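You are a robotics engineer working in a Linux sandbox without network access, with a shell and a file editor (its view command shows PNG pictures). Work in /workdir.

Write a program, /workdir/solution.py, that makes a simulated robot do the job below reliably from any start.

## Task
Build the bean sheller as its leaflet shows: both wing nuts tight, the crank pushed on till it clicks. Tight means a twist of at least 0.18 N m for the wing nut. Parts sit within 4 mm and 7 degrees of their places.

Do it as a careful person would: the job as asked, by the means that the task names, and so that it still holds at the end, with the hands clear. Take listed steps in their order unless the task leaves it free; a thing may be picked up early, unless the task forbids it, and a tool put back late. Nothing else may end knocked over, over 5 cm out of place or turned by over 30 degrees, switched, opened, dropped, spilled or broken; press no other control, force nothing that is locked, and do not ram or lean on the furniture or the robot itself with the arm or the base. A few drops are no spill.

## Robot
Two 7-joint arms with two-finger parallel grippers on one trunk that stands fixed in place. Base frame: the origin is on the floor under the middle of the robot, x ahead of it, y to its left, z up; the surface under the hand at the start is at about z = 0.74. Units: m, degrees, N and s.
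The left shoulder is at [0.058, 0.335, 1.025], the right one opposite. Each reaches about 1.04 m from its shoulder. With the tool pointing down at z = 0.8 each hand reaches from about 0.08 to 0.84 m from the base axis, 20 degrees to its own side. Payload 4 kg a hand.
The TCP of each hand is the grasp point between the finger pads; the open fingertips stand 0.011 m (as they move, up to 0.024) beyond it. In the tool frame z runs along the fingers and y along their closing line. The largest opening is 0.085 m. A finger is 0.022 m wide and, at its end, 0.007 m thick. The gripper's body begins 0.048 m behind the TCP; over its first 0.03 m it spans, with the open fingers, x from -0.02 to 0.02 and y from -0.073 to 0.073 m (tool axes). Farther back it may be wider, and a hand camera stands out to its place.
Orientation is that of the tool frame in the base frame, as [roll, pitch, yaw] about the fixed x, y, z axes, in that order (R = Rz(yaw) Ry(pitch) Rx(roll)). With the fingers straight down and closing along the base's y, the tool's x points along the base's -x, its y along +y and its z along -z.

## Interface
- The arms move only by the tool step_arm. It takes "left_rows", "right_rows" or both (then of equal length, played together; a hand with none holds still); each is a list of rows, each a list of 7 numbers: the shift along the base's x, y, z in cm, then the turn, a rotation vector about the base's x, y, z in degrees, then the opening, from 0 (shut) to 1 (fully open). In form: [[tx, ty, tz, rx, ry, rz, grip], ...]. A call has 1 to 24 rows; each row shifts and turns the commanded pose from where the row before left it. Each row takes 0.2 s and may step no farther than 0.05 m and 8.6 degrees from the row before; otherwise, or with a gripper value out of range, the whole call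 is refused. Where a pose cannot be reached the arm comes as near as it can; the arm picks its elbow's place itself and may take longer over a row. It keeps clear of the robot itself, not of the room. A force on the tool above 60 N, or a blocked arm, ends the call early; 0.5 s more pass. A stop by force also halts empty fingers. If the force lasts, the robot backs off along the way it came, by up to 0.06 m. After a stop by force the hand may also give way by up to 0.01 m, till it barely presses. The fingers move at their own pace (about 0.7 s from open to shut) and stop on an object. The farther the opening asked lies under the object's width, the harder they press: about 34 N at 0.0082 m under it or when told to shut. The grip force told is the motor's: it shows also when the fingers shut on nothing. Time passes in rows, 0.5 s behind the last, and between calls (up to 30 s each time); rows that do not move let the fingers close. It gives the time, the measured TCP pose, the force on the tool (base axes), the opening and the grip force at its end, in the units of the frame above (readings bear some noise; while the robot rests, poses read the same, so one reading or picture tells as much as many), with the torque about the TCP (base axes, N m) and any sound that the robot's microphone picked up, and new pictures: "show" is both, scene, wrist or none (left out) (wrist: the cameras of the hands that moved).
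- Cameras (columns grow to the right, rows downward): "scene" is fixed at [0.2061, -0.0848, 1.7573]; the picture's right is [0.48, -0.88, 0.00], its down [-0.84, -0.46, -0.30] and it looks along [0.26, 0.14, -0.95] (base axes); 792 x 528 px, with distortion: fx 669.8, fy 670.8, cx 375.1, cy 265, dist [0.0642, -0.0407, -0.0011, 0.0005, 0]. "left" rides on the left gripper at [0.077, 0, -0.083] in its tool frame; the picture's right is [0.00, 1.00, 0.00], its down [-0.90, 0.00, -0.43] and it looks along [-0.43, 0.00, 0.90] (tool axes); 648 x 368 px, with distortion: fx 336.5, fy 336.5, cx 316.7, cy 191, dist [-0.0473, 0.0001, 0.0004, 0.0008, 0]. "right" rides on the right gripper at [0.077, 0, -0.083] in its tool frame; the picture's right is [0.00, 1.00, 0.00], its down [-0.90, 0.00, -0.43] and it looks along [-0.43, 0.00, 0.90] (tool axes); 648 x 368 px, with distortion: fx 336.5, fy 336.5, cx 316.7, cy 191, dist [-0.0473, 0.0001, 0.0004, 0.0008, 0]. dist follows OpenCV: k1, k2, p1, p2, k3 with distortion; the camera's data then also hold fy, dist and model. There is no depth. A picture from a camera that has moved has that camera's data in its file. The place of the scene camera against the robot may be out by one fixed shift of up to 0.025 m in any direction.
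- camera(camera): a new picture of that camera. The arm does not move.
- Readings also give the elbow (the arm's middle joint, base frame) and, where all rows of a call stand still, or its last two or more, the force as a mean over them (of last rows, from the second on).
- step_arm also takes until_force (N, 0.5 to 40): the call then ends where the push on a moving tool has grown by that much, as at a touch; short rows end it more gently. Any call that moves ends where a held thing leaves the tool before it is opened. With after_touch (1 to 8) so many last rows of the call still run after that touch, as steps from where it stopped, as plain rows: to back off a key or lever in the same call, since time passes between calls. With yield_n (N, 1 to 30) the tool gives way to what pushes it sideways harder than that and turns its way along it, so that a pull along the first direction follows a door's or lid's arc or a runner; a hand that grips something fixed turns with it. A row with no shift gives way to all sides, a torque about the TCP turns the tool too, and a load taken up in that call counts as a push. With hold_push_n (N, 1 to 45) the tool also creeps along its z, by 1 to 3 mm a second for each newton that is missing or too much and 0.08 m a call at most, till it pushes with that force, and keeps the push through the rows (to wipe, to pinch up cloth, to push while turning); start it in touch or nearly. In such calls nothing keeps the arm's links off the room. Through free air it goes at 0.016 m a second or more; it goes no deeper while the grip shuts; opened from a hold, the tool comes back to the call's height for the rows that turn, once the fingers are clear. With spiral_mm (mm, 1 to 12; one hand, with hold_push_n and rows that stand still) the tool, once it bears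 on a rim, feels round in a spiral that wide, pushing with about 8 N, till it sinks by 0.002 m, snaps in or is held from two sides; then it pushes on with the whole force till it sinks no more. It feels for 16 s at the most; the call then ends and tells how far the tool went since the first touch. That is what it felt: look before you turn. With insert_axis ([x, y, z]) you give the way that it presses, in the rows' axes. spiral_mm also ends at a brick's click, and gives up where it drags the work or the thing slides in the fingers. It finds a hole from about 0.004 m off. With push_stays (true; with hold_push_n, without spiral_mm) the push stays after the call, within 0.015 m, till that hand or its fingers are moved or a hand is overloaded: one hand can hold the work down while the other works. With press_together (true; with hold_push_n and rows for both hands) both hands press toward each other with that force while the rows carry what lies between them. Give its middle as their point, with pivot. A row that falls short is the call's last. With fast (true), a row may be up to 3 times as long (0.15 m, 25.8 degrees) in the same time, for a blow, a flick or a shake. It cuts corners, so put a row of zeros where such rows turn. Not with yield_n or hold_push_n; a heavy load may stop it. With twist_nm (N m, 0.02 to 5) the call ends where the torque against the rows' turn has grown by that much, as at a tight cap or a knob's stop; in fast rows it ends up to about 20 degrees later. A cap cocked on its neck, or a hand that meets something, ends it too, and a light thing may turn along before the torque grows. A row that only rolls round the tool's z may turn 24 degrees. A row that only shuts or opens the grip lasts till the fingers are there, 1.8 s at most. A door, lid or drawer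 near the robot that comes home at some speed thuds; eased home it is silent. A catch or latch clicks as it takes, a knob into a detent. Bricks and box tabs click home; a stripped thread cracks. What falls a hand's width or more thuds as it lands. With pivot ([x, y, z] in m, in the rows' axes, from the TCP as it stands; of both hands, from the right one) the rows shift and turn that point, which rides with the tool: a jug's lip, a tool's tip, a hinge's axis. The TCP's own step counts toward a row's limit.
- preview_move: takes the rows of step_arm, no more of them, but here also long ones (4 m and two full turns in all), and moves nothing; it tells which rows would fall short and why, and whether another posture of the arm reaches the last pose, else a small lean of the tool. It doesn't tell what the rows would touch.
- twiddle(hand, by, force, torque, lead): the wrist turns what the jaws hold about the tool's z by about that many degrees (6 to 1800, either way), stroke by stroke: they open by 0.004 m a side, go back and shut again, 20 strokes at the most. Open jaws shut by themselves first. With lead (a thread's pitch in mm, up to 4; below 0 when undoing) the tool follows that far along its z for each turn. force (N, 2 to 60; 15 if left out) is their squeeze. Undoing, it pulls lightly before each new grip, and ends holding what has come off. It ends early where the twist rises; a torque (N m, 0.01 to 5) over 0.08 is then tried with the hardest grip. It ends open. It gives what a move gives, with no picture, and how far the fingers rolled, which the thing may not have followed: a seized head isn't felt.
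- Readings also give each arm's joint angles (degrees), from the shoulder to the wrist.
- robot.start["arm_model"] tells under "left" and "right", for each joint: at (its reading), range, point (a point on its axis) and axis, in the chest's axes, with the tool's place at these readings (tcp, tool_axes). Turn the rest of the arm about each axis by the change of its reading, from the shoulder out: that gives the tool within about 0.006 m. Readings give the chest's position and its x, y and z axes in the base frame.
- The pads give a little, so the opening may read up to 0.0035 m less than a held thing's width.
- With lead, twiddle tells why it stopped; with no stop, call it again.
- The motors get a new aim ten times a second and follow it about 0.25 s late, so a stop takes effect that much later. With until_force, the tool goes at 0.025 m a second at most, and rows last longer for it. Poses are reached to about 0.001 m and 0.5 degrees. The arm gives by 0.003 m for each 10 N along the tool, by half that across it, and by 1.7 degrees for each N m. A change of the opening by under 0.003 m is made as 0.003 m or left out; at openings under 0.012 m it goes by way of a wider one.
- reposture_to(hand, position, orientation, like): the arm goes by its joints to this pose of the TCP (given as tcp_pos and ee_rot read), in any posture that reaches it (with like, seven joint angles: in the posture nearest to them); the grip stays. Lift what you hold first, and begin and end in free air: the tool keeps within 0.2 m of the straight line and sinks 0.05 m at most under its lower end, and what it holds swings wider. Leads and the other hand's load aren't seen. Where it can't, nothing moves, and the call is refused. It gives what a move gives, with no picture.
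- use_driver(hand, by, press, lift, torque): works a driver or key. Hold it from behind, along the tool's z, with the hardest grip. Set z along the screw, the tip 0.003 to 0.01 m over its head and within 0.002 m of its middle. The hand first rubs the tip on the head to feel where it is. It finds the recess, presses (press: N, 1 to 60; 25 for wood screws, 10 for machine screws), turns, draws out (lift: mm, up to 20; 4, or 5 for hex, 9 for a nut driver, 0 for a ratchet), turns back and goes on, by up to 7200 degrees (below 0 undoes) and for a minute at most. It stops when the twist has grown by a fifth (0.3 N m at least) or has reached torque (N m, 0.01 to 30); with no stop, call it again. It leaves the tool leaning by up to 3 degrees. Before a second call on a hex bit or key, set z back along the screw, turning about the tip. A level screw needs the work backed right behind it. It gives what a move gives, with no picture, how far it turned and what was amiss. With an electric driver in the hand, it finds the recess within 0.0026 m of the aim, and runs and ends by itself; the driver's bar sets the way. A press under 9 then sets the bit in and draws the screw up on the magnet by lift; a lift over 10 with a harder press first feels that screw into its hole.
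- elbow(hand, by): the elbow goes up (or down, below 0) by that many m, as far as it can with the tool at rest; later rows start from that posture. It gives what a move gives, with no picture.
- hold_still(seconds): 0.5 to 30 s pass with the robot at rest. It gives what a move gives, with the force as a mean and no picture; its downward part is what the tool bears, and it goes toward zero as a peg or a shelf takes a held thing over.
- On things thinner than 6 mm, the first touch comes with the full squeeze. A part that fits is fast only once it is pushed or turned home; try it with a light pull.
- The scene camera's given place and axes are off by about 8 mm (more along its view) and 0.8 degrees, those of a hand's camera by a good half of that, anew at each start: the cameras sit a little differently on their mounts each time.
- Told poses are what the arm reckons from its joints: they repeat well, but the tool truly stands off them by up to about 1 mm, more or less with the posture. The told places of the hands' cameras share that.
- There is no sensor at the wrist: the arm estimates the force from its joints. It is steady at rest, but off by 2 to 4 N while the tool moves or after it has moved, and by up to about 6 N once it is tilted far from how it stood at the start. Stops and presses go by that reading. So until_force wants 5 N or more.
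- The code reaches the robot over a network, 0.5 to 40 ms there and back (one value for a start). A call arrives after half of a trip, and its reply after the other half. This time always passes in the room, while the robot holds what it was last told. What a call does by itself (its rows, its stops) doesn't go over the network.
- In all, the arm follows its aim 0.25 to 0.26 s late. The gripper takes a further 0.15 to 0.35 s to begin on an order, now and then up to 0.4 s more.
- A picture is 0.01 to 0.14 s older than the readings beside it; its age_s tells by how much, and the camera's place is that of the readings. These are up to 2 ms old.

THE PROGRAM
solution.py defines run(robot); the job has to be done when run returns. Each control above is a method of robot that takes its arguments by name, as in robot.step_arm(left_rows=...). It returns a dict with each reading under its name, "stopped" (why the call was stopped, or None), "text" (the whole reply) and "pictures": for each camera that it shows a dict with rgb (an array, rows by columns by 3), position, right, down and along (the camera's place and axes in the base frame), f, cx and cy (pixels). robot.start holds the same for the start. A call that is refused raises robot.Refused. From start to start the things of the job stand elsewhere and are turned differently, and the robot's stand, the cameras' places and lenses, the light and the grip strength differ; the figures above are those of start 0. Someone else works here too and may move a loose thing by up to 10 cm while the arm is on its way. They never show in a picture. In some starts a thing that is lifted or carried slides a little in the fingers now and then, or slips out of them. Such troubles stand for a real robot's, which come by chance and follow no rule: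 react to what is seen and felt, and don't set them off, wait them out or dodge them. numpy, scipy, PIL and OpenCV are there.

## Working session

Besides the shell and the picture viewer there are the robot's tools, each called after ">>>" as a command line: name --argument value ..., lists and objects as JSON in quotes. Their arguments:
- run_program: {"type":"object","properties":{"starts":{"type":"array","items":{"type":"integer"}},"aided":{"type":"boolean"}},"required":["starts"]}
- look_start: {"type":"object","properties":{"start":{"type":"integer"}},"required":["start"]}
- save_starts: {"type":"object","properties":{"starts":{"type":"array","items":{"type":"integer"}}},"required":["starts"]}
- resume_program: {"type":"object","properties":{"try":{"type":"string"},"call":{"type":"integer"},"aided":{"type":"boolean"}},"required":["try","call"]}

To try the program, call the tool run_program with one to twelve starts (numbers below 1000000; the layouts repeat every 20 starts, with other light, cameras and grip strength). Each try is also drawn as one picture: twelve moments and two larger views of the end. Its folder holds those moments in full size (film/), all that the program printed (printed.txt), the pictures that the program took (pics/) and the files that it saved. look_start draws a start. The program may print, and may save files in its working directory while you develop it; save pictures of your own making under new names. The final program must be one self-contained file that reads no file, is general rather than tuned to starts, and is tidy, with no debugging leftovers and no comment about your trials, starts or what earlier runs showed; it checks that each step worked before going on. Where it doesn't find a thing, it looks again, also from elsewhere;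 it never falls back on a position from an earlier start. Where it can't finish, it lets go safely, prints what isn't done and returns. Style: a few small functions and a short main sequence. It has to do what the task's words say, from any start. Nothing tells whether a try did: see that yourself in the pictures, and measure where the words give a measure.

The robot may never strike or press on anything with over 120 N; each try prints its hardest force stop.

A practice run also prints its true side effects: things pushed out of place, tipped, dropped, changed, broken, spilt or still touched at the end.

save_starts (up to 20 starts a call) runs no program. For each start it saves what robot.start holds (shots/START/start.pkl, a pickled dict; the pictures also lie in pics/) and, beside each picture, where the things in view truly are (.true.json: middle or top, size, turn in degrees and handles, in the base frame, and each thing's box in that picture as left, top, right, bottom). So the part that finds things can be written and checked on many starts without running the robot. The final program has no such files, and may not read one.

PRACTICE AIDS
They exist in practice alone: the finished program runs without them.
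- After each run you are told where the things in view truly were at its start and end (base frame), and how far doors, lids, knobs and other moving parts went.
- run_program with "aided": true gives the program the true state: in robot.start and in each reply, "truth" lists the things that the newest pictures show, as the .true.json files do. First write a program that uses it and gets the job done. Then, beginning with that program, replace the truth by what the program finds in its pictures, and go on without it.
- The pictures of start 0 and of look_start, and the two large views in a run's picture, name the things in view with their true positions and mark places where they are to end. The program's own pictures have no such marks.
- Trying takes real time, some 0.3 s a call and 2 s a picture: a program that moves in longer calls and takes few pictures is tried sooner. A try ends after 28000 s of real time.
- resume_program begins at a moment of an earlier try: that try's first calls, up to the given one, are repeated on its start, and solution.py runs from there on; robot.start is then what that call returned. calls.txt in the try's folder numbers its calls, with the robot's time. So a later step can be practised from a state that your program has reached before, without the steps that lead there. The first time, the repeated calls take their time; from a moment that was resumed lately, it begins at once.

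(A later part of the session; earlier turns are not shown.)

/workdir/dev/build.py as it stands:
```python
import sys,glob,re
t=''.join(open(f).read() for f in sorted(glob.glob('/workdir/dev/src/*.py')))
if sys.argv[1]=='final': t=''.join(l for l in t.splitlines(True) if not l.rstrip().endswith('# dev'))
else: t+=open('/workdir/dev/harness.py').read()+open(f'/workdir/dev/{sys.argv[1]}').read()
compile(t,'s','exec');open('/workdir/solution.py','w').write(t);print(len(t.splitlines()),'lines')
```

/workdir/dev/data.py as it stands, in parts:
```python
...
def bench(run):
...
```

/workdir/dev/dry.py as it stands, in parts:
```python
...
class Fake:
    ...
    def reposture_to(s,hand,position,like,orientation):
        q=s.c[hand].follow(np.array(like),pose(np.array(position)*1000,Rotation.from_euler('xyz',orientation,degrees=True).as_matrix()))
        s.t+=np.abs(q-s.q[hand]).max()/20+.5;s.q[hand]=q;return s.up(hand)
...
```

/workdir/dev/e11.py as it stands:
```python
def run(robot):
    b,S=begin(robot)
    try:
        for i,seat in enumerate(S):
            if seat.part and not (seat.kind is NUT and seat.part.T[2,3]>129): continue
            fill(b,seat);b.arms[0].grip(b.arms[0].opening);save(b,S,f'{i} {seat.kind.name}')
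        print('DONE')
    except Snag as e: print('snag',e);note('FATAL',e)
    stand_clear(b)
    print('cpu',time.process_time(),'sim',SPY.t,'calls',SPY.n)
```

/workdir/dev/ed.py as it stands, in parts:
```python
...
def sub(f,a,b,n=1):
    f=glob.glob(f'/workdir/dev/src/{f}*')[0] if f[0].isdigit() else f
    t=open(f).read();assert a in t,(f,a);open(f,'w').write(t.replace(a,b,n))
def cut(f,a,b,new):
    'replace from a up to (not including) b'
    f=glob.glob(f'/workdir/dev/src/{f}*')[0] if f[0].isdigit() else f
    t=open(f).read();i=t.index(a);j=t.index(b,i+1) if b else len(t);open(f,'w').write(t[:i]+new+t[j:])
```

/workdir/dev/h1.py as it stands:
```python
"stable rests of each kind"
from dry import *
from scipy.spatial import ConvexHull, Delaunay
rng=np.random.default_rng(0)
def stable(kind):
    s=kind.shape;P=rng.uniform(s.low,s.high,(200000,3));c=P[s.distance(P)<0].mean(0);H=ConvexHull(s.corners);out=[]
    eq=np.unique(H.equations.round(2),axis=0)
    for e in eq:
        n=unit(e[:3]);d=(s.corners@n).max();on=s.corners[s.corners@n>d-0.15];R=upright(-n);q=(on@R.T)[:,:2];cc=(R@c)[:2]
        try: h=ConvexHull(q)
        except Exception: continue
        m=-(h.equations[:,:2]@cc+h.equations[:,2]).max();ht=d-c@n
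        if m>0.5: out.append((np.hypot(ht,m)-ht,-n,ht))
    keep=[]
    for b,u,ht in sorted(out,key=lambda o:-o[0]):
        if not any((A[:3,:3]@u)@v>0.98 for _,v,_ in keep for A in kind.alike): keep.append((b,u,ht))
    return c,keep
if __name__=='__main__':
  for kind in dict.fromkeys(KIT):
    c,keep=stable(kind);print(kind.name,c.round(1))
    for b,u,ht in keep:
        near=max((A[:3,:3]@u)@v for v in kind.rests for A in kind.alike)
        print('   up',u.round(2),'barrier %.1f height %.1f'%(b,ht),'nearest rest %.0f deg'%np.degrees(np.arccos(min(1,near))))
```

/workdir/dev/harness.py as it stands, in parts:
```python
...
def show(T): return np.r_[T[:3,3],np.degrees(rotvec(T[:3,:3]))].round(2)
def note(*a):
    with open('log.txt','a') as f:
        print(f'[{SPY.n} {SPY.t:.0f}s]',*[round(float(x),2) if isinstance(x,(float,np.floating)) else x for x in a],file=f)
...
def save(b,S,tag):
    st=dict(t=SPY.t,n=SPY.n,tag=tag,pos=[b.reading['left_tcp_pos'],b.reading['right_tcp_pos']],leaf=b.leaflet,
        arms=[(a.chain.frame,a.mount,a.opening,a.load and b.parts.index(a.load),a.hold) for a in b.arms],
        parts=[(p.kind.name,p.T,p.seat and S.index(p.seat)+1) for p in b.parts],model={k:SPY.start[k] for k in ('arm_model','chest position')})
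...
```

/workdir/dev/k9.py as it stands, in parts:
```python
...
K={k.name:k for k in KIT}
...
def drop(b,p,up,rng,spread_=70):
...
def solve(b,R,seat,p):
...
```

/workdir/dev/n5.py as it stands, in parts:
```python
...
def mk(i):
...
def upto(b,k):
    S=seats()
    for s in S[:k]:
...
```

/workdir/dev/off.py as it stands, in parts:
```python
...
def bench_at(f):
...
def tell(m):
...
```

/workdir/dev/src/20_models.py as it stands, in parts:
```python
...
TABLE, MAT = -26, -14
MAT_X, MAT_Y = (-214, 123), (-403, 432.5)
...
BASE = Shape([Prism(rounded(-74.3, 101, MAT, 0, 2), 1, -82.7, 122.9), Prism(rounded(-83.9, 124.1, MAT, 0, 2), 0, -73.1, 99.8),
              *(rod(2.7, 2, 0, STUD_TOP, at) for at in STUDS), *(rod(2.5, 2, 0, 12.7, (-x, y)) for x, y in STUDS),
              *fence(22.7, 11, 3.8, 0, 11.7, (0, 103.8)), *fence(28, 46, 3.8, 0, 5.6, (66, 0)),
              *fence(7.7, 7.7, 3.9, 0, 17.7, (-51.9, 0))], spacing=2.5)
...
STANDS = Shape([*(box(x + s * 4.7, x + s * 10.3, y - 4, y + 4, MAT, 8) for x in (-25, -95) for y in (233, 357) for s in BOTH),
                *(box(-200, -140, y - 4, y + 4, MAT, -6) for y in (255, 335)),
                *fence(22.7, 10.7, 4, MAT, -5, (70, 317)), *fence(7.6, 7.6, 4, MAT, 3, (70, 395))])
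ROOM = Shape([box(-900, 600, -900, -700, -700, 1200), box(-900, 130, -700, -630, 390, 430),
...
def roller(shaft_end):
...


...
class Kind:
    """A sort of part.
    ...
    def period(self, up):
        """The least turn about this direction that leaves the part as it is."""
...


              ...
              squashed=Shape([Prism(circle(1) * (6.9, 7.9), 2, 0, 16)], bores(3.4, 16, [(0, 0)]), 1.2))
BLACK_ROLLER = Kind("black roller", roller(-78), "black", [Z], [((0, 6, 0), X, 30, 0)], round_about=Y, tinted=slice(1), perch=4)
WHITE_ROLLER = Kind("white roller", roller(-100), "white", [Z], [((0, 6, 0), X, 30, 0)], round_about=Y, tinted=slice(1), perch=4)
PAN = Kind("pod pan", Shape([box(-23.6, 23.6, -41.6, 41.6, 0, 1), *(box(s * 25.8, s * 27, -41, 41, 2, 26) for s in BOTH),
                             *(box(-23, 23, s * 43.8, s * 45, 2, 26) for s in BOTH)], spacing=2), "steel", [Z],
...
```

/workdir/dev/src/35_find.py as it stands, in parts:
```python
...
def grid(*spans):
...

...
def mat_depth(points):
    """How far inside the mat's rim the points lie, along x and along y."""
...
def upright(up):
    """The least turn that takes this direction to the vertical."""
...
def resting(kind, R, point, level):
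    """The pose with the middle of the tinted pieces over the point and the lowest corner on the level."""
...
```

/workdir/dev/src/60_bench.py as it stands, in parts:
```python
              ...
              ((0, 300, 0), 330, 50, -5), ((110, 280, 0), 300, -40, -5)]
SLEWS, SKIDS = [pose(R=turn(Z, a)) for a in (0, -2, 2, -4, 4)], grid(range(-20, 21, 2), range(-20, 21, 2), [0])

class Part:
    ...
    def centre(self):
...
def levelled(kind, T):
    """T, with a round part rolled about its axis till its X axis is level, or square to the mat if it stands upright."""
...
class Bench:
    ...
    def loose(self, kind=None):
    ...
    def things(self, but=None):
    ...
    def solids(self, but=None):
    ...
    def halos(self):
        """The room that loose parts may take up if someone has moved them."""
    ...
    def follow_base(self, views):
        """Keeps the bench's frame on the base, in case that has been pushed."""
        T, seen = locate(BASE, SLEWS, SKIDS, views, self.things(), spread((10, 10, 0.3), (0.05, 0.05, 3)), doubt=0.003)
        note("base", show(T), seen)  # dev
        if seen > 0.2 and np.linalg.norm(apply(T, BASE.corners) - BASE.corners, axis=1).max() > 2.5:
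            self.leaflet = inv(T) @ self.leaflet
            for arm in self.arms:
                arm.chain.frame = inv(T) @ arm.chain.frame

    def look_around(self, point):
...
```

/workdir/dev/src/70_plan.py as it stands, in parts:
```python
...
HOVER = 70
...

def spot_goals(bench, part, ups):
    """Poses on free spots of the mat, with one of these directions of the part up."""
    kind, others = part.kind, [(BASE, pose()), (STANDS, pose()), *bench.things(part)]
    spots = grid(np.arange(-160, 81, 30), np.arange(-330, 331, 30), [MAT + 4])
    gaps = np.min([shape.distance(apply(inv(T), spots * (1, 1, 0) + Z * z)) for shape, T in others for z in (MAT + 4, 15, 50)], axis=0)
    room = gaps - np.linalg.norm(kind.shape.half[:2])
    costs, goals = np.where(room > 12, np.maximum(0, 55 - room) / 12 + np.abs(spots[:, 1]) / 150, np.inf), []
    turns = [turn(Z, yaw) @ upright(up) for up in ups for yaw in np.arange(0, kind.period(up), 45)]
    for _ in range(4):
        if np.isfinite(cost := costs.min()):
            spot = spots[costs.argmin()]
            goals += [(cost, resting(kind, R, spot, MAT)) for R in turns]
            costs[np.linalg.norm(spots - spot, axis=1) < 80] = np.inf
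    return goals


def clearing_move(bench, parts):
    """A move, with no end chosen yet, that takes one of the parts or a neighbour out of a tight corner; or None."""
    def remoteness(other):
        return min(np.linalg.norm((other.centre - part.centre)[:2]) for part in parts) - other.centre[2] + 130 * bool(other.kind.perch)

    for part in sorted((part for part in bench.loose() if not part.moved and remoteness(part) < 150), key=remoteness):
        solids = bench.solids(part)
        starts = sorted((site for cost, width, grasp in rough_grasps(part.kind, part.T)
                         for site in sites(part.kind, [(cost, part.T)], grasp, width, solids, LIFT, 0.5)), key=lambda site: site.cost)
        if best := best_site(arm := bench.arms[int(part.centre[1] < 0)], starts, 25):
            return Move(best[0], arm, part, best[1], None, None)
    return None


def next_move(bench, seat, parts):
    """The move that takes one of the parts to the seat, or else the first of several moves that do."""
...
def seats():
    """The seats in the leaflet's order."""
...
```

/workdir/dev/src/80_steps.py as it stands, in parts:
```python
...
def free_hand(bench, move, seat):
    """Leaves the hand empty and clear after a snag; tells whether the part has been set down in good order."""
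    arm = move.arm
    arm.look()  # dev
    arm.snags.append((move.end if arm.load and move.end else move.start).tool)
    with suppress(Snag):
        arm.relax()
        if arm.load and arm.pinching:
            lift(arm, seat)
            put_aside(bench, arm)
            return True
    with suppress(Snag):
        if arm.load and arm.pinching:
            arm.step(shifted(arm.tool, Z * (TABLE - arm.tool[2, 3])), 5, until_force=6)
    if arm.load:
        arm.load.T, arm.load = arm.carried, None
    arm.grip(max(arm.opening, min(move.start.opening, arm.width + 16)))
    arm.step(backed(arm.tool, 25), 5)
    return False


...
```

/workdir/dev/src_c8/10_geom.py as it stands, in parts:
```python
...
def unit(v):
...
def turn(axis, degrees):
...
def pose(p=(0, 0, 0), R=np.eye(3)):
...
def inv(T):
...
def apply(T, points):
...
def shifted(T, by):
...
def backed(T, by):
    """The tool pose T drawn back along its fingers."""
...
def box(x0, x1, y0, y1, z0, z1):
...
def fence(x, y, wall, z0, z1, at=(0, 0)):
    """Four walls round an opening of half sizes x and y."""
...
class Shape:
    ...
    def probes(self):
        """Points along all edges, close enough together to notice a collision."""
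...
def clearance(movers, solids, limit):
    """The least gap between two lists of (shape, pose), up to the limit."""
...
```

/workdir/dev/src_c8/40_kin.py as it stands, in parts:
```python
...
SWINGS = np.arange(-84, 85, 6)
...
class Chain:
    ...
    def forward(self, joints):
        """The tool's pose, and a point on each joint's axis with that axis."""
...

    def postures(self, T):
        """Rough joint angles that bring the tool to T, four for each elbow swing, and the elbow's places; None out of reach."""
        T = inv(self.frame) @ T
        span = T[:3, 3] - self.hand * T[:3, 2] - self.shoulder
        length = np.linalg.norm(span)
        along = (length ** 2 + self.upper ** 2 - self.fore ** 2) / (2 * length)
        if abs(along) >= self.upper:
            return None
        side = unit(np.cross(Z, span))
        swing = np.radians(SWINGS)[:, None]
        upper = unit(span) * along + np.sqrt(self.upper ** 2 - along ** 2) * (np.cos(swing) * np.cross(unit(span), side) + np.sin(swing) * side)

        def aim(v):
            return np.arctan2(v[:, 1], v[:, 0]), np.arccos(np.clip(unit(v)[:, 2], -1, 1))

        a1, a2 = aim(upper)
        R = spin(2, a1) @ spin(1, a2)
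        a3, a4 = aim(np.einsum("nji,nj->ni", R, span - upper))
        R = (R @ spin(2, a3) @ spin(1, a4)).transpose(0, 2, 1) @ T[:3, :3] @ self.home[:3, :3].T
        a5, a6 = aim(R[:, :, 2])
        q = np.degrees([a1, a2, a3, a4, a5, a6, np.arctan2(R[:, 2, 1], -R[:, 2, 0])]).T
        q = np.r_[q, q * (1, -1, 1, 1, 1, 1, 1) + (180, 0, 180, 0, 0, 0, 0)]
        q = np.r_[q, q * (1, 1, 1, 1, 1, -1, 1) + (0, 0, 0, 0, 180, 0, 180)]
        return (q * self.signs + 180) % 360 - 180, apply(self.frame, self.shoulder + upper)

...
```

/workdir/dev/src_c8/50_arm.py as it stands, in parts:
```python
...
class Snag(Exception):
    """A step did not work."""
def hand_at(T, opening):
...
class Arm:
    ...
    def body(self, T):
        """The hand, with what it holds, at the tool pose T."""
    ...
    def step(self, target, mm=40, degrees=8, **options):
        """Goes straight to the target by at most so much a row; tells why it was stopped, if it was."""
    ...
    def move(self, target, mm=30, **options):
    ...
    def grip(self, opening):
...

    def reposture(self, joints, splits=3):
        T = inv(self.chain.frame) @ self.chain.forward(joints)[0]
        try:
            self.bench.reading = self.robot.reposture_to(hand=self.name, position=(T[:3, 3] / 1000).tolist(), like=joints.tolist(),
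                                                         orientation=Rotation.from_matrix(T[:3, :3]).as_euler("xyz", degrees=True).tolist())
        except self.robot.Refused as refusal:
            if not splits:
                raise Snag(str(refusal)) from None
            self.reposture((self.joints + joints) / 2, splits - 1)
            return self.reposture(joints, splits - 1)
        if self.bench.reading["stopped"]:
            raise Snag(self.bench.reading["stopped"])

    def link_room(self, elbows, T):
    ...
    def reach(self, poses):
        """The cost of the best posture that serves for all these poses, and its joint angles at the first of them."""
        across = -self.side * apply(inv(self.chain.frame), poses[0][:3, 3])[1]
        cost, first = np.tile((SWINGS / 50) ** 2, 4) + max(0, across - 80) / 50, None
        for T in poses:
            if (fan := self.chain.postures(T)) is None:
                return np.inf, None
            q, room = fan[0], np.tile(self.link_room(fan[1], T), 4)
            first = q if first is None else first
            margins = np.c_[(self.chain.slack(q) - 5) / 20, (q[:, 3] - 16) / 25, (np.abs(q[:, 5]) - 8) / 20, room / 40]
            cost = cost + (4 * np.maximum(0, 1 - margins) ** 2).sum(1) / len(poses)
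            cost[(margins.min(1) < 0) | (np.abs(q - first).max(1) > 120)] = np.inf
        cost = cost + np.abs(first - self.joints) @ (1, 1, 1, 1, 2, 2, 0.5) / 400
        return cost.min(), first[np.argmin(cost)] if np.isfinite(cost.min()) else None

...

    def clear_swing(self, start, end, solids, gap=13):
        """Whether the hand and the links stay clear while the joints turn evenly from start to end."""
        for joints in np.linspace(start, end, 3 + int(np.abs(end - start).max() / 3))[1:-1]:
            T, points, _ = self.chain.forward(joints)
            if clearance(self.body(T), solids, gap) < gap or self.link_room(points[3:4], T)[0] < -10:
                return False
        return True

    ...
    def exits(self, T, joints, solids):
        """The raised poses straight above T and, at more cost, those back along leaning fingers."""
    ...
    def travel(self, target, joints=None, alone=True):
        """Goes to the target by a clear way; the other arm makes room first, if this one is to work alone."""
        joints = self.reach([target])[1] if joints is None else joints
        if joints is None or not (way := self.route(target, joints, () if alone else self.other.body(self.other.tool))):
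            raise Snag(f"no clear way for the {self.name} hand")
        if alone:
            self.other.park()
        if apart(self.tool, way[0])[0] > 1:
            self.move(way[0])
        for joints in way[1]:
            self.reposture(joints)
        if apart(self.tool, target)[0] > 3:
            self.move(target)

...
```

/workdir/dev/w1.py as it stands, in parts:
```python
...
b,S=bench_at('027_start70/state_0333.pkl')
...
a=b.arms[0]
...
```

>>> resume_program --try "027_start70" --call 689 --aided true

```text
start 70: the program ran to its end; ended at 2188 s after 1 calls; force stops 0; side effects: bs cheek0 is still touched; picture: runs/028_start70/film.png
truly, at the start (base frame, m): side frame middle [0.623, 0.23, 0.811], turned -90.0 degrees; brass bearing middle [0.73, -0.204, 0.748], turned 31.0 degrees; white bearing middle [0.665, -0.194, 0.767], turned 107.0 degrees; black bearing middle [0.716, -0.249, 0.752], turned 89.0 degrees; red buffer middle [0.571, -0.32, 0.76], turned -158.0 degrees; side frame middle [0.623, 0.29, 0.811], turned -90.0 degrees; brass bearing middle [0.616, -0.158, 0.76], turned -58.0 degrees; white bearing middle [0.606, -0.076, 0.767], turned 110.0 degrees; black bearing middle [0.635, -0.262, 0.764], turned -115.0 degrees; red buffer middle [0.69, -0.307, 0.748], turned 91.0 degrees; black roller middle [0.527, 0.347, 0.772], turned 0.0 degrees; white roller middle [0.457, 0.336, 0.772], turned 0.0 degrees; feed chute middle [0.617, 0.361, 0.786], turned 42.0 degrees; gear guard middle [0.723, 0.394, 0.795], turned -26.0 degrees; top plate middle [0.383, 0.335, 0.765], turned -90.0 degrees; pod pan middle [0.387, 0.182, 0.765], turned -70.0 degrees
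truly, at the end (base frame, m): side frame middle [0.517, 0.161, 0.825], turned 92.0 degrees; brass bearing middle [0.517, 0.161, 0.814], turned -89.0 degrees; white bearing middle [0.665, -0.194, 0.767], turned 107.0 degrees; black bearing middle [0.716, -0.249, 0.752], turned 89.0 degrees; red buffer middle [0.571, -0.32, 0.76], turned -158.0 degrees; side frame middle [0.522, 0.037, 0.825], turned 93.0 degrees; brass bearing middle [0.522, 0.038, 0.814], turned 93.0 degrees; white bearing middle [0.606, -0.076, 0.767], turned 110.0 degrees; black bearing middle [0.635, -0.262, 0.764], turned -115.0 degrees; red buffer middle [0.69, -0.307, 0.748], turned 91.0 degrees; black roller middle [0.497, 0.315, 0.767], turned -180.0 degrees; white roller middle [0.457, 0.337, 0.772], turned 0.0 degrees; feed chute middle [0.392, 0.04, 0.786], turned -89.0 degrees; gear guard middle [0.723, 0.394, 0.795], turned -26.0 degrees; top plate middle [0.383, 0.335, 0.765], turned -90.0 degrees; pod pan middle [0.387, 0.182, 0.765], turned -70.0 degrees
 [-21.5, 21.6, -45.5, 108.6, -150.2, -54.9, -78.4]
left_elbow: [0.1981, 0.392, 1.418]
right_tcp_pos: [0.3302, -0.37, 1.08]
right_ee_rot: [-180.0, -0.1, -159.9]
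right_ft_force: [-0.5, 1.4, 1.0]
right_mean force: [-0.51, 1.47, 1.07]
right_wrist_torque: [-0.13, -0.03, 0.23]
right_gripper_width: 0.0852
right_grip_force: 0.1
right_joint angles: [-8.6, -4.9, 0.0, 104.9, 0.1, 80.1, -151.2]
right_elbow: [0.024, -0.3298, 1.4439]
left joints allow a turn about the tool's z of: [300.0, -110.0]
chest position: [-0.0002, -0.0001, 1.025]
chest axes: [[1.0, 0.0, 0.0], [0.0, 1.0, 0.0], [0.0, 0.0, 1.0]]
now [ -21.5   21.6  -45.5  108.6 -150.2  -54.9  -78.4] [-91.97 241.54 177.76 -58.04 160.5    5.42] [-92.18 240.94 178.22 -58.   160.49   5.3 ]
1.6228844563252536 [  7.  32.   0. 103.   0.  45.  38.]
[-91.97 241.54 177.76 -58.04 160.5    5.42] [array([  6.8 ,  31.97,  -0.  , 102.77,   0.01,  45.3 ,  38.02])]
[-92.18 240.94 178.22 -58.   160.49   5.3 ]
[-16.24 258.63 188.01 -28.64 155.66   7.6 ]
[ 49.36 259.35 206.49   0.55 147.71  12.07]
[100.19 243.28 226.2   29.13 136.48  17.73]
[133.06 213.94 239.94  56.68 121.81  23.69]
[146.41 177.8  242.18  82.74 103.57  29.1 ]
[140.56 143.22 230.16 106.75  81.7   33.09]
[117.72 119.09 204.53 128.01  56.26  34.76]
[ 81.85 113.14 169.47 145.66  27.56  33.17]
[ 38.16 130.43 132.   158.67  -3.76  27.38]
[ -7.43 172.16 100.85 165.91 -36.52  16.52]
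[ -49.16  235.15   84.83 -166.3    68.88   -0.  ]
stopped (left hand): the arm was blocked (hand on something outside); the commanded pose is now the measured one
[  8.1  31.1  -1.   99.9 -17.2  43.3  32.4] [-16.9  148.62 112.81 162.6  -42.85  12.  ] 8.0
time_s: 2187.8
left_tcp_pos: [0.535, 0.1893, 0.8791]
left_ee_rot: [170.9, -10.7, -28.5]
left_ft_force: [-5.1, 2.2, 3.3]
left_wrist_torque: [-0.17, 0.69, 0.11]
left_gripper_width: 0.0656
left_grip_force: 3.2
left_joint angles: [8.1, 31.1, -1.0, 99.9, -17.2, 43.3, 32.4]
left_elbow: [0.275, 0.3051, 1.3851]
right_tcp_pos: [0.3302, -0.3691, 1.0803]
right_ee_rot: [-180.0, -0.1, -159.8]
right_ft_force: [-0.8, 1.0, 2.5]
right_wrist_torque: [-0.12, -0.03, 0.14]
right_gripper_width: 0.0852
right_grip_force: 0.0
right_joint angles: [-8.6, -4.9, -0.1, 104.9, 0.1, 80.1, -151.3]
right_elbow: [0.024, -0.3298, 1.4439]
chest position: [-0.0004, 0.0001, 1.025]
chest axes: [[1.0, 0.0006, 0.0001], [-0.0006, 1.0, 0.0], [-0.0001, 0.0, 1.0]]
stops so far: 1
stopped (left hand): the arm was blocked (hand on something outside); the commanded pose is now the measured one
```

```bash
cd /workdir/dev; cat >> w1.py <<'E'
print('----')
q0=np.array([-21.5,21.6,-45.5,108.6,-150.2,-54.9,-78.4]);q1=np.array([6.8,31.97,0,102.77,0.01,45.3,38.02])
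for f in np.linspace(0.5,1,26):
    q=q0+f*(q1-q0);T=a.chain.forward(q)[0]
    print(round(f,2),show(T)[:3],T[:3,2].round(2),T[:3,1].round(2),round(float(clearance(hand_at(T,64),b.solids(),80)),1),round(float(clearance(hand_at(T,64),[(BASE,pose())],80)),1),round(float(clearance(hand_at(T,64),b.halos(),80)),1))
print([(p.kind.name,p.centre.round()) for p in b.parts])
E
OMP_NUM_THREADS=1 python3 w1.py | sed -n '/----/,$p'
```

```text
----
0.5 [145.8 159.6 238. ] [ 0.74 -0.21 -0.64] [0.66 0.07 0.75] 80.0 80.0 59.5
0.52 [144.  152.1 234.9] [ 0.73 -0.23 -0.64] [ 0.65 -0.02  0.76] 80.0 80.0 57.6
0.54 [141.4 144.9 231.2] [ 0.72 -0.26 -0.65] [ 0.64 -0.11  0.76] 80.0 80.0 56.9
0.56 [137.9 138.3 226.8] [ 0.7  -0.28 -0.65] [ 0.62 -0.21  0.76] 76.1 80.0 56.6
0.58 [133.7 132.2 221.8] [ 0.68 -0.3  -0.66] [ 0.6  -0.3   0.75] 71.9 80.0 54.9
0.6 [128.6 126.8 216.2] [ 0.66 -0.32 -0.68] [ 0.56 -0.39  0.73] 68.5 80.0 52.5
0.62 [122.9 122.1 209.9] [ 0.64 -0.34 -0.69] [ 0.52 -0.47  0.71] 65.2 80.0 49.5
0.64 [116.5 118.3 203.2] [ 0.61 -0.35 -0.71] [ 0.48 -0.55  0.69] 61.6 80.0 44.2
0.66 [109.4 115.4 196. ] [ 0.58 -0.36 -0.73] [ 0.43 -0.62  0.66] 58.5 76.7 37.9
0.68 [101.8 113.4 188.4] [ 0.55 -0.37 -0.74] [ 0.37 -0.69  0.62] 56.3 72.4 31.0
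0.7 [ 93.6 112.5 180.5] [ 0.52 -0.38 -0.76] [ 0.31 -0.75  0.58] 55.0 67.9 24.0
0.72 [ 85.  112.7 172.4] [ 0.49 -0.38 -0.78] [ 0.25 -0.8   0.54] 57.7 59.7 16.9
0.74 [ 76.  114.  164.1] [ 0.46 -0.37 -0.81] [ 0.18 -0.85  0.5 ] 48.7 49.4 9.8
0.76 [ 66.6 116.4 155.7] [ 0.42 -0.37 -0.83] [ 0.11 -0.89  0.45] 36.8 39.6 2.7
0.78 [ 57.  120.1 147.4] [ 0.39 -0.36 -0.85] [ 0.04 -0.91  0.4 ] 25.9 31.2 -4.2
0.8 [ 47.2 124.9 139.2] [ 0.35 -0.34 -0.87] [-0.03 -0.93  0.36] 15.8 19.0 -10.9
0.82 [ 37.2 131.  131.2] [ 0.31 -0.33 -0.89] [-0.11 -0.95  0.31] 14.0 15.9 -17.4
0.84 [ 27.1 138.2 123.5] [ 0.28 -0.3  -0.91] [-0.18 -0.95  0.26] 17.0 21.7 -18.9
0.86 [ 17.  146.6 116.2] [ 0.24 -0.28 -0.93] [-0.25 -0.94  0.22] 21.5 26.0 -14.0
0.88 [  6.9 156.2 109.5] [ 0.2  -0.25 -0.95] [-0.33 -0.93  0.17] 29.7 29.7 -22.2
0.9 [ -3.1 166.9 103.3] [ 0.17 -0.21 -0.96] [-0.4  -0.91  0.13] 35.2 42.2 -29.7
0.92 [-12.8 178.7  97.8] [ 0.13 -0.18 -0.98] [-0.47 -0.88  0.1 ] 36.2 59.5 -35.5
0.94 [-22.4 191.5  93.2] [ 0.1  -0.14 -0.99] [-0.53 -0.84  0.07] 45.4 64.6 -32.9
0.96 [-31.7 205.2  89.4] [ 0.06 -0.09 -0.99] [-0.59 -0.8   0.04] 56.3 60.3 -18.9
0.98 [-40.7 219.8  86.5] [ 0.03 -0.05 -1.  ] [-0.65 -0.76  0.02] 53.9 63.8 -8.7
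1.0 [-49.3 235.2  84.7] [-0.  0. -1.] [-0.71 -0.71 -0.  ] 47.9 72.7 -5.5
[('top plate', array([-170.,  295.,   -2.])), ('gear guard', array([170., 353.,  29.])), ('feed chute', array([-160.,    0.,   20.])), ('crank', array([-145., -214.,   -5.])), ('white roller', array([-95., 296.,   5.])), ('pod pan', array([-166.,  143.,   -1.])), ('red buffer', array([  18., -360.,   -7.])), ('red buffer', array([ 136., -348.,  -18.])), ('black bearing', array([  82., -302.,   -2.])), ('black bearing', array([ 163., -289.,  -15.])), ('white bearing', array([ 112., -234.,    1.])), ('white bearing', array([  53., -115.,    1.])), ('wing nut', array([-131., -128.,   -7.])), ('wing nut', array([-146., -306.,   -8.])), ('side frame', array([ 0., 62., 59.])), ('side frame', array([  0., -62.,  59.])), ('brass bearing', array([ 0., 62., 48.])), ('brass bearing', array([  0., -62.,  48.])), ('black roller', array([-54., 273.,  -2.]))]
```

```bash
cd /workdir/runs/027_start70; python3 -c "
from PIL import Image
a=Image.open('film/05_590s.png');b=Image.open('film/11_2693s.png');print(a.size)
W=Image.new('RGB',(a.width*2,a.height));W.paste(a,(0,0));W.paste(b,(a.width,0));W.save('/workdir/pics/a.png')"
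```

```text
(640, 400)
```

View /workdir/pics/a.png

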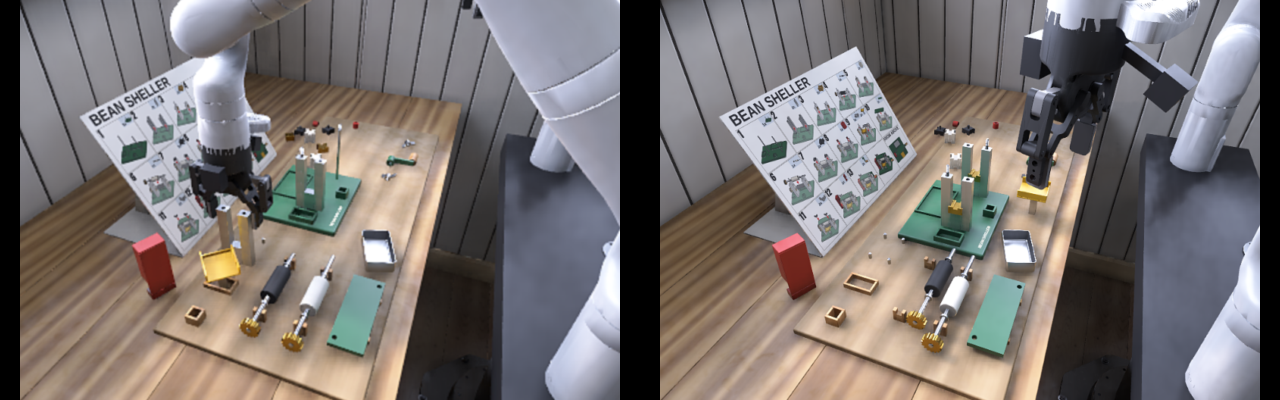

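```bash
cd /workdir/dev; cat ed.py; cp -r src src_c9; cat > p_c10a.py <<'E'
from ed import *
sub('50','''    def reposture(self, joints, splits=3):
        T = inv(self.chain.frame) @ self.chain.forward(joints)[0]
        try:
            self.bench.reading = self.robot.reposture_to(hand=self.name, position=(T[:3, 3] / 1000).tolist(), like=joints.tolist(),
                                                         orientation=Rotation.from_matrix(T[:3, :3]).as_euler("xyz", degrees=True).tolist())
        except self.robot.Refused as refusal:
            if not splits:
                raise Snag(str(refusal)) from None
            self.reposture((self.joints + joints) / 2, splits - 1)
            return self.reposture(joints, splits - 1)
        if self.bench.reading["stopped"]:
            raise Snag(self.bench.reading["stopped"])
''','''    def reposture(self, joints):
        T = inv(self.chain.frame) @ self.chain.forward(joints)[0]
        try:
            self.bench.reading = self.robot.reposture_to(hand=self.name, position=(T[:3, 3] / 1000).tolist(), like=joints.tolist(),
                                                         orientation=Rotation.from_matrix(T[:3, :3]).as_euler("xyz", degrees=True).tolist())
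        except self.robot.Refused as refusal:
            raise Snag(str(refusal)) from None
        if self.bench.reading["stopped"]:
            raise Snag(self.bench.reading["stopped"])

    def swing(self, postures):
        """Turns the joints evenly from posture to posture; goes back the way it came if it cannot get through."""
        passed = [self.joints]
        try:
            for end in postures:
                for joints in self.chain.stages(passed[-1], end):
                    self.reposture(joints)
                    passed.append(joints)
        except Snag:
            for joints in passed[::-1]:
                with suppress(Snag):
                    self.reposture(joints)
            raise
''')
sub('50','''        for joints in way[1]:
            self.reposture(joints)
''','''        self.swing(way[1])
''')
sub('40','''    def postures(self, T):''','''    def stages(self, start, end):
        """Postures on the way from start to end, so close that the tool goes nearly straight from one to the next."""
        path = np.array([self.forward(joints)[0][:3, 3] for joints in np.linspace(start, end, 5)])
        if np.linalg.norm(path - np.linspace(path[0], path[-1], 5), axis=1).max() < 45:
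            return [end]
        return self.stages(start, (start + end) / 2) + self.stages((start + end) / 2, end)

    def postures(self, T):''')
sub('50','''    def clear_swing(self, start, end, solids, gap=13):
        """Whether the hand and the links stay clear while the joints turn evenly from start to end."""
        for joints in np.linspace(start, end, 3 + int(np.abs(end - start).max() / 3))[1:-1]:
            T, points, _ = self.chain.forward(joints)
''','''    def clear_swing(self, start, end, solids):
        """Whether the hand and the links stay clear while the joints turn evenly from start to end; a wide swing needs more room."""
        angle = np.abs(end - start).max()
        for share in np.linspace(0, 1, 3 + int(angle / 3))[1:-1]:
            (T, points, _), gap = self.chain.forward(start + share * (end - start)), 13 + angle / 10 * np.sin(np.pi * share) ** 2
''')
sub('50','''        across = -self.side * apply(inv(self.chain.frame), poses[0][:3, 3])[1]
        cost, first = np.tile((SWINGS / 50) ** 2, 4) + max(0, across - 80) / 50, None
''','''        across = np.max(-self.side * apply(inv(self.chain.frame) @ poses[0], [0 * Z, -self.chain.hand * Z])[:, 1])
        cost, first = np.tile((SWINGS / 50) ** 2, 4) + (max(0, across - 80) / 60) ** 2, None
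''')
sub('20','''                *fence(22.7, 10.7, 4, MAT, -5, (70, 317)), *fence(7.6, 7.6, 4, MAT, 3, (70, 395))])''','''                *(box(x - 3, x + 3, y - 3, y + 3, MAT, -2) for x in (50, 90) for y in (190, 250)),
                *fence(22.7, 10.7, 4, MAT, -5, (70, 317)), *fence(7.6, 7.6, 4, MAT, 3, (70, 395))])''')
sub('20','''BLACK_ROLLER = Kind("black roller", roller(-78), "black", [Z], [((0, 6, 0), X, 30, 0)], round_about=Y, tinted=slice(1), perch=4)
WHITE_ROLLER = Kind("white roller", roller(-100), "white", [Z], [((0, 6, 0), X, 30, 0)], round_about=Y, tinted=slice(1), perch=4)
''','''ROLLER_GRIPS = [((0, y, 0), X, width, cost) for y, width, cost in ((6, 30, 0), (20, 30, 3), (-15, 30, 4), (63, 8, 5), (-63, 8, 7))]
BLACK_ROLLER, WHITE_ROLLER = (Kind(f"{tint} roller", roller(end), tint, [Z], ROLLER_GRIPS, round_about=Y, tinted=slice(1), perch=4)
                              for tint, end in (("black", -78), ("white", -100)))
''')
cut('70','def spot_goals','def clearing_move','''def room_on_mat(solids):
    """For each square mm of the mat, by y and x from its corner, how far off the nearest of the solids is."""
    free = np.ones((int(np.ptp(MAT_Y)), int(np.ptp(MAT_X))), np.uint8)
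    for shape, T in solids:
        for corners in np.split(apply(T, shape.corners)[:, :2] - (MAT_X[0], MAT_Y[0]), shape.starts):
            cv2.fillConvexPoly(free, cv2.convexHull(corners.astype(np.int32)), 0)
    return cv2.distanceTransform(free, cv2.DIST_L2, 5)


def spot_goals(bench, part, ups):
    """Poses on free spots of the mat, with one of these directions of the part up: a few for each way round."""
    kind, goals = part.kind, []
    room, spots = room_on_mat([(BASE, pose()), (STANDS, pose()), *bench.things(part)]), grid(range(-175, 81, 15), range(-345, 346, 15), [0])
    for R in (turn(Z, yaw) @ upright(up) for up in ups for yaw in np.arange(0, kind.period(up), 45)):
        points = (spots[:, None] + apply(resting(kind, R, 0 * X, MAT), kind.shape.probes[::5]))[..., :2]
        x, y = np.int32(points - (MAT_X[0], MAT_Y[0])).transpose(2, 0, 1)
        gaps = np.where(mat_depth(points).min(2) > 8, room[y % room.shape[0], x % room.shape[1]], 0).min(1)
        costs = np.where(gaps > 12, np.maximum(0, 60 - gaps) / 12 + np.abs(spots[:, 1]) / 150, np.inf)
        for _ in range(4):
            if np.isfinite(cost := costs.min()):
                goals.append((cost, resting(kind, R, spot := spots[costs.argmin()], MAT)))
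                costs[np.linalg.norm(spots - spot, axis=1) < 80] = np.inf
    return goals


''')
sub('60','''grid(range(-20, 21, 2), range(-20, 21, 2), [0])''','''grid(range(-70, 71, 2), range(-70, 71, 2), [0])''')
sub('60','''doubt=0.003)
        note("base"''','''doubt=0.002)
        note("base"''')
sub('60','''            self.leaflet = inv(T) @ self.leaflet
''','''            self.leaflet = inv(T) @ self.leaflet
            for part in self.loose():
                part.T = inv(T) @ part.T
''')
sub('80','''    arm.step(backed(arm.tool, 25), 5)
    return False''','''    if clearance(arm.body(arm.tool), bench.solids(), 14) < 14:
        arm.step(backed(arm.tool, 25), 5)
    return False''')
E
python3 p_c10a.py && python3 build.py e11.py; cat n5.py | head -40
```

```text
import glob
def sub(f,a,b,n=1):
    f=glob.glob(f'/workdir/dev/src/{f}*')[0] if f[0].isdigit() else f
    t=open(f).read();assert a in t,(f,a);open(f,'w').write(t.replace(a,b,n))
def cut(f,a,b,new):
    'replace from a up to (not including) b'
    f=glob.glob(f'/workdir/dev/src/{f}*')[0] if f[0].isdigit() else f
    t=open(f).read();i=t.index(a);j=t.index(b,i+1) if b else len(t);open(f,'w').write(t[:i]+new+t[j:])
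2068 lines
from dry import *
def mk(i):
    run=RUNS[i];n=int(run.split('start')[1])%20
    R=Fake(n);b=Bench(R);b.reading=R.r
    cal=pickle.load(open('cal.pkl','rb'))
    for a in b.arms: a.chain.frame=inv(cal[run,a.name][0])
    b.leaflet=pickle.load(open('leaf.pkl','rb'))[run];K={k.name:k for k in KIT}
    b.parts=[Part(K[f[0]],levelled(K[f[0]],f[1])) for f in pickle.load(open(f'found_{run[-7:]}.pkl','rb'))]
    for a in b.arms: a.park()
    return b,R
def upto(b,k):
    S=seats()
    for s in S[:k]:
        p=b.loose(s.kind)[0];p.T,p.seat,s.part=s.T,s,p
    return S
if __name__=='__main__':
  for i,run in enumerate(RUNS):
    b,R=mk(i);upto(b,15)
    for p in b.loose(NUT):
        ax=p.T[:3,2];near=min((clearance([(NUT.shape,p.T)],[(q.kind.shape,q.T)],60),q.kind.name) for q in b.parts if q is not p)
        print(run[-2:],p.centre.round(0),'origin',(-b.arms[1].chain.frame[:2,3]).round(),'axis yaw %4.0f el %3.0f'%(np.degrees(np.arctan2(ax[1],ax[0])),np.degrees(np.arcsin(ax[2]))),'wing el %3.0f'%np.degrees(np.arcsin(p.T[2,0])),'floor %.1f'%apply(p.T,NUT.shape.corners)[:,2].min(),'rim',mat_depth(p.centre).round(),'stand %.0f'%clearance([(NUT.shape,p.T)],[(STANDS,pose()),(BASE,pose())],60),'%.0f'%near[0],near[1])
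```

```bash
cd /workdir/runs; for r in 024* 025* 026* 027*; do python3 - "$r" <<'E'
import sys
r=sys.argv[1]
try: n=[int(l.split()[0]) for l in open(r+'/texts.txt') if l[0].isdigit()]
except Exception: sys.exit()
print(r,len(n),'refused',[b-1 for a,b in zip(n,n[1:]) if b-a>1][:20],end=' | ')
E
done; cd ../dev; export OMP_NUM_THREADS=1; timeout 560 python3 k9.py 6 roller plate
```

```text
024_start0 1152 refused [887] | 024_start22 543 refused [] | 024_start23 1209 refused [325, 328] | 024_start27 1135 refused [712] | 024_start28 1228 refused [952] | 024_start36 1165 refused [685, 898] | 025_start41 1255 refused [698, 1125] | 025_start45 1202 refused [680, 682, 684, 686, 1164] | 025_start49 1326 refused [338, 1202] | 025_start51 1306 refused [1177, 1264] | 025_start52 657 refused [] | 025_start53 1168 refused [] | 026_start62 313 refused [] | 026_start64 211 refused [] | 026_start67 325 refused [] | 027_start70 841 refused [] | 027_start72 1672 refused [190, 1582, 1584, 1586, 1588] | ok   top plate [0. 0. 1.] #0 at [-130.  290.  -10.] yaw -97: ROUGH top plate 8 up [0. 0. 1.] | r c7 w56 0>0 SEAT 1s
ok   top plate [0. 0. 1.] #1 at [-105.  301.  -10.] yaw -81: l c7 w56 0>0 SEAT 1s
ok   top plate [0. 0. 1.] #2 at [-110.  300.  -10.] yaw -83: l c7 w56 0>0 SEAT 1s
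top plate (np.float64(0.0), np.float64(0.0), np.float64(1.0)) no place
ok   top plate [0. 0. 1.] #4 at [-120.  289.  -10.] yaw 89: l c8 w56 0>0 SEAT 1s
top plate (np.float64(0.0), np.float64(0.0), np.float64(1.0)) no place
ok   white roller [0. 0. 1.] #0 at [-33. 295.   2.] yaw 153: l c2 w30 0>0 SEAT 1s
ok   white roller [0. 0. 1.] #1 at [-28. 266.   2.] yaw -91: l c8 w30 0>0 SEAT 3s
ok   white roller [0. 0. 1.] #2 at [-41. 321.   2.] yaw -54: l c2 w30 0>0 SEAT 1s
ok   white roller [0. 0. 1.] #3 at [-58. 356.   2.] yaw -166: l c7 w30 0>0 SEAT 3s
ok   white roller [0. 0. 1.] #4 at [-72. 293.   2.] yaw -180: l c2 w30 0>0 SEAT 1s
ok   white roller [0. 0. 1.] #5 at [-36. 258.   2.] yaw 95: l c5 w30 0>0 SEAT 1s
ok   black roller [0. 0. 1.] #0 at [-60. 255.   2.] yaw 6: l c12 w30 30>0 SEAT 5s
ok   black roller [0. 0. 1.] #1 at [ 12. 268.   2.] yaw 163: l c3 w30 0>0 SEAT 1s
ok   black roller [0. 0. 1.] #2 at [  8. 252.   2.] yaw -162: l c4 w30 0>0 SEAT 1s
ok   black roller [0. 0. 1.] #3 at [-52. 249.   2.] yaw -10: l c15 w30 30>0 SEAT 7s
ok   black roller [0. 0. 1.] #4 at [ 29. 373.   2.] yaw 64: l c15 w30 30>0 SEAT 5s
ok   black roller [0. 0. 1.] #5 at [-60. 256.   2.] yaw 6: l c9 w8 0>0 [-0.  0. -1.] 24s | l c1 w30 0>0 SEAT 2s
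```

```bash
cd /workdir/dev; export OMP_NUM_THREADS=1; cat > w2.py <<'E'
from k9 import *
from off import bench_at
b,S=bench_at('027_start70/state_0333.pkl')
p=b.loose(BLACK_ROLLER)[0];p.T=levelled(p.kind,pose((-65.3,266.2,1.2),turn(Z,-0.3)))
print(solve(b,b.robot,S[4],p))
E
python3 w2.py; timeout 520 python3 k9.py 3 guard crank
```

```text
(True, ['l c12 w8 0>0 [-0.  0. -1.] 26s', 'l c1 w30 0>0 SEAT 1s'])
ok   gear guard [0. 0. 1.] #0 at [211. 347.  29.] yaw -142: l c1 w44 0>0 SEAT 0s
ok   gear guard [0. 0. 1.] #1 at [173. 248.  29.] yaw -62: l c4 w44 0>0 SEAT 1s
ok   gear guard [0. 0. 1.] #2 at [167. 328.  29.] yaw 68: l c1 w44 0>0 SEAT 0s
ok   gear guard [1. 0. 0.] #1000 at [222. 308.  -4.] yaw 163: l c24 w26 0>0 [1. 0. 0.] 33s | l c14 w26 45>45 [0. 0. 1.] 2s | l c1 w44 0>0 SEAT 1s
ok   gear guard [1. 0. 0.] #1001 at [215. 308.  -4.] yaw 99: l c15 w26 45>45 [0. 0. 1.] 5s | l c1 w44 0>0 SEAT 1s
ok   gear guard [1. 0. 0.] #1002 at [292. 282.  -4.] yaw 91: l c14 w26 60>30 [0. 0. 1.] 3s | l c1 w44 0>0 SEAT 0s
ok   gear guard [-1. -0. -0.] #2000 at [230. 246.  -4.] yaw -88: l c14 w26 45>45 [0. 0. 1.] 3s | r c1 w44 0>0 SEAT 1s
ok   gear guard [-1. -0. -0.] #2001 at [201. 317.  -4.] yaw -98: l c14 w26 45>45 [0. 0. 1.] 4s | l c2 w44 0>0 SEAT 1s
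ok   gear guard [-1. -0. -0.] #2002 at [217. 318.  -4.] yaw 144: l c22 w26 15>15 [-1.  0.  0.] 31s | r c14 w26 30>60 [0. 0. 1.] 2s | l c1 w44 0>0 SEAT 0s
ok   gear guard [0. 1. 0.] #3000 at [219. 351. -13.] yaw 156: l c16 w44 0>0 [0. 1. 0.] 6s | l c12 w44 45>45 SEAT 1s
ok   gear guard [0. 1. 0.] #3001 at [-11. 393.  -1.] yaw -78: l c19 w44 0>0 [0. 1. 0.] 7s | l c16 w44 60>30 SEAT 2s
FAIL gear guard [0. 1. 0.] #3002 at [204. 275. -13.] yaw 150: l c19 w44 15>15 [0. 1. 0.] 6s SNAG no clear way for the left hand | l c18 w44 15>15 [0. 1. 0.] 6s SNAG no clear way for the left hand | l c19 w44 15>15 [0. 1. 0.] 7s SNAG no clear way for the left hand | l c20 w44 15>15 [0. 1. 0.] 7s SNAG no clear way for the left hand | l c20 w44 15>15 [0. 1. 0.] 7s SNAG no clear way for the left hand | l c20 w44 15>15 [0. 1. 0.] 8s SNAG no clear way for the left hand | l c20 w44 15>15 [0. 1. 0.] 8s SNAG no clear way for the left hand
ok   gear guard [-0. -1. -0.] #4000 at [224. 250. -13.] yaw -89: ROUGH gear guard 4 up [ 0. -1.  0.] | r c15 w44 0>0 [ 0. -1.  0.] 33s | r c11 w44 30>60 [0. 0. 1.] 3s | l c1 w44 0>0 SEAT 1s
ok   gear guard [-0. -1. -0.] #4001 at [223. 299. -13.] yaw 155: l c18 w44 15>15 [ 0. -1.  0.] 38s | l c14 w44 30>60 [0. 0. 1.] 2s | r c1 w44 0>0 SEAT 1s
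ok   gear guard [-0. -1. -0.] #4002 at [267. 358. -13.] yaw 89: l c12 w44 45>45 [0. 0. 1.] 6s | l c1 w44 0>0 SEAT 1s
ok   crank [0. 0. 1.] #0 at [-178. -297.   -4.] yaw 6: l c13 w6 0>0 [0. 0. 1.] 4s | r c10 w6 15>40 SEAT 2s
ok   crank [0. 0. 1.] #1 at [ -91. -281.   -4.] yaw -18: r c9 w6 0>45 SEAT 1s
ok   crank [0. 0. 1.] #2 at [-166. -187.   -4.] yaw 33: r c9 w6 0>45 SEAT 1s
ok   crank [-0. -0. -1.] #1000 at [-149. -216.   -4.] yaw 73: r c5 w6 15>0 SEAT 1s
ok   crank [-0. -0. -1.] #1001 at [-179. -142.   -4.] yaw -85: r c4 w6 15>0 SEAT 2s
ok   crank [-0. -0. -1.] #1002 at [-175. -196.   -4.] yaw 140: r c4 w6 15>0 SEAT 1s
```

```bash
cd /workdir/dev; export OMP_NUM_THREADS=1; cat > w3.py <<'E'
from k9 import *
from off import tell
name,up,seed='gear guard',(0,1,0),3002
rng=np.random.default_rng(seed);kind=K[name];b,R=mk(int(rng.integers(20)))
k=next(i for i,s in enumerate(seats()) if s.kind is kind);S=upto(b,k);p=b.loose(kind)[0]
p.T=levelled(kind,drop(b,p,unit(np.array(up,float)),rng))
m=next_move(b,S[k],[p]);print(tell(m),show(b.leaflet));a=m.arm
a.grip(m.start.opening)
T=backed(m.start.tool,HOVER);j=m.start.reach(a)[1];print(show(T),j.round())
print([(h,round(float(clearance(a.body(U),b.solids(),30)),1)) for h,U,q in a.exits(T,j,b.solids())])
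for h in (0,25,50,80,115,155,200): print(h,round(float(clearance(a.body(shifted(T,Z*h)),b.solids(),30)),1),round(float(clearance(a.body(backed(T,h)),b.solids(),30)),1))
a.travel(T,j);a.move(m.start.tool);R.w=m.start.width;a.grip(0);a.load,a.hold=m.part,inv(m.start.tool)@m.start.part;a.move(shifted(a.tool,Z*25))
T=a.tool
print([(h,round(float(clearance(a.body(U),b.solids(),30)),1)) for h,U,q in a.exits(T,a.joints,b.solids())])
for h in (0,25,50,80,115,155,200): print(h,round(float(clearance(a.body(shifted(T,Z*h)),b.solids(),30)),1),round(float(clearance(a.body(backed(T,h)),b.solids(),30)),1))
E
python3 w3.py
```

```text
l cost 18.9 room (1.2 0.9) w 44 open 60 60 lean 15 15 tip [  0. -11. 100.] end part [-175.    34.6    1.8    0.   127.3  127.3] tool z [ 0.    0.26 -0.97] x [0.   0.97 0.26] seat False [158.3   7.1 -25.1   0.   -0.2   1.8]
[ 214.5  293.7   68.2 -148.4  -85.8  -19.5] [  1.  61.   0.  47.  14.  66. -67.]
[(115, 17.8), (155, 28.2), (200, 30.0), (250, 30.0)]
0 2.8 2.8
25 2.8 -0.3
50 6.3 0.7
80 10.8 4.4
115 17.8 16.5
155 28.2 30.0
200 30.0 30.0
[]
0 3.2 3.2
25 -1.6 -3.4
50 -1.2 -1.6
80 8.6 4.0
115 17.3 8.0
155 24.0 18.9
200 30.0 30.0
```

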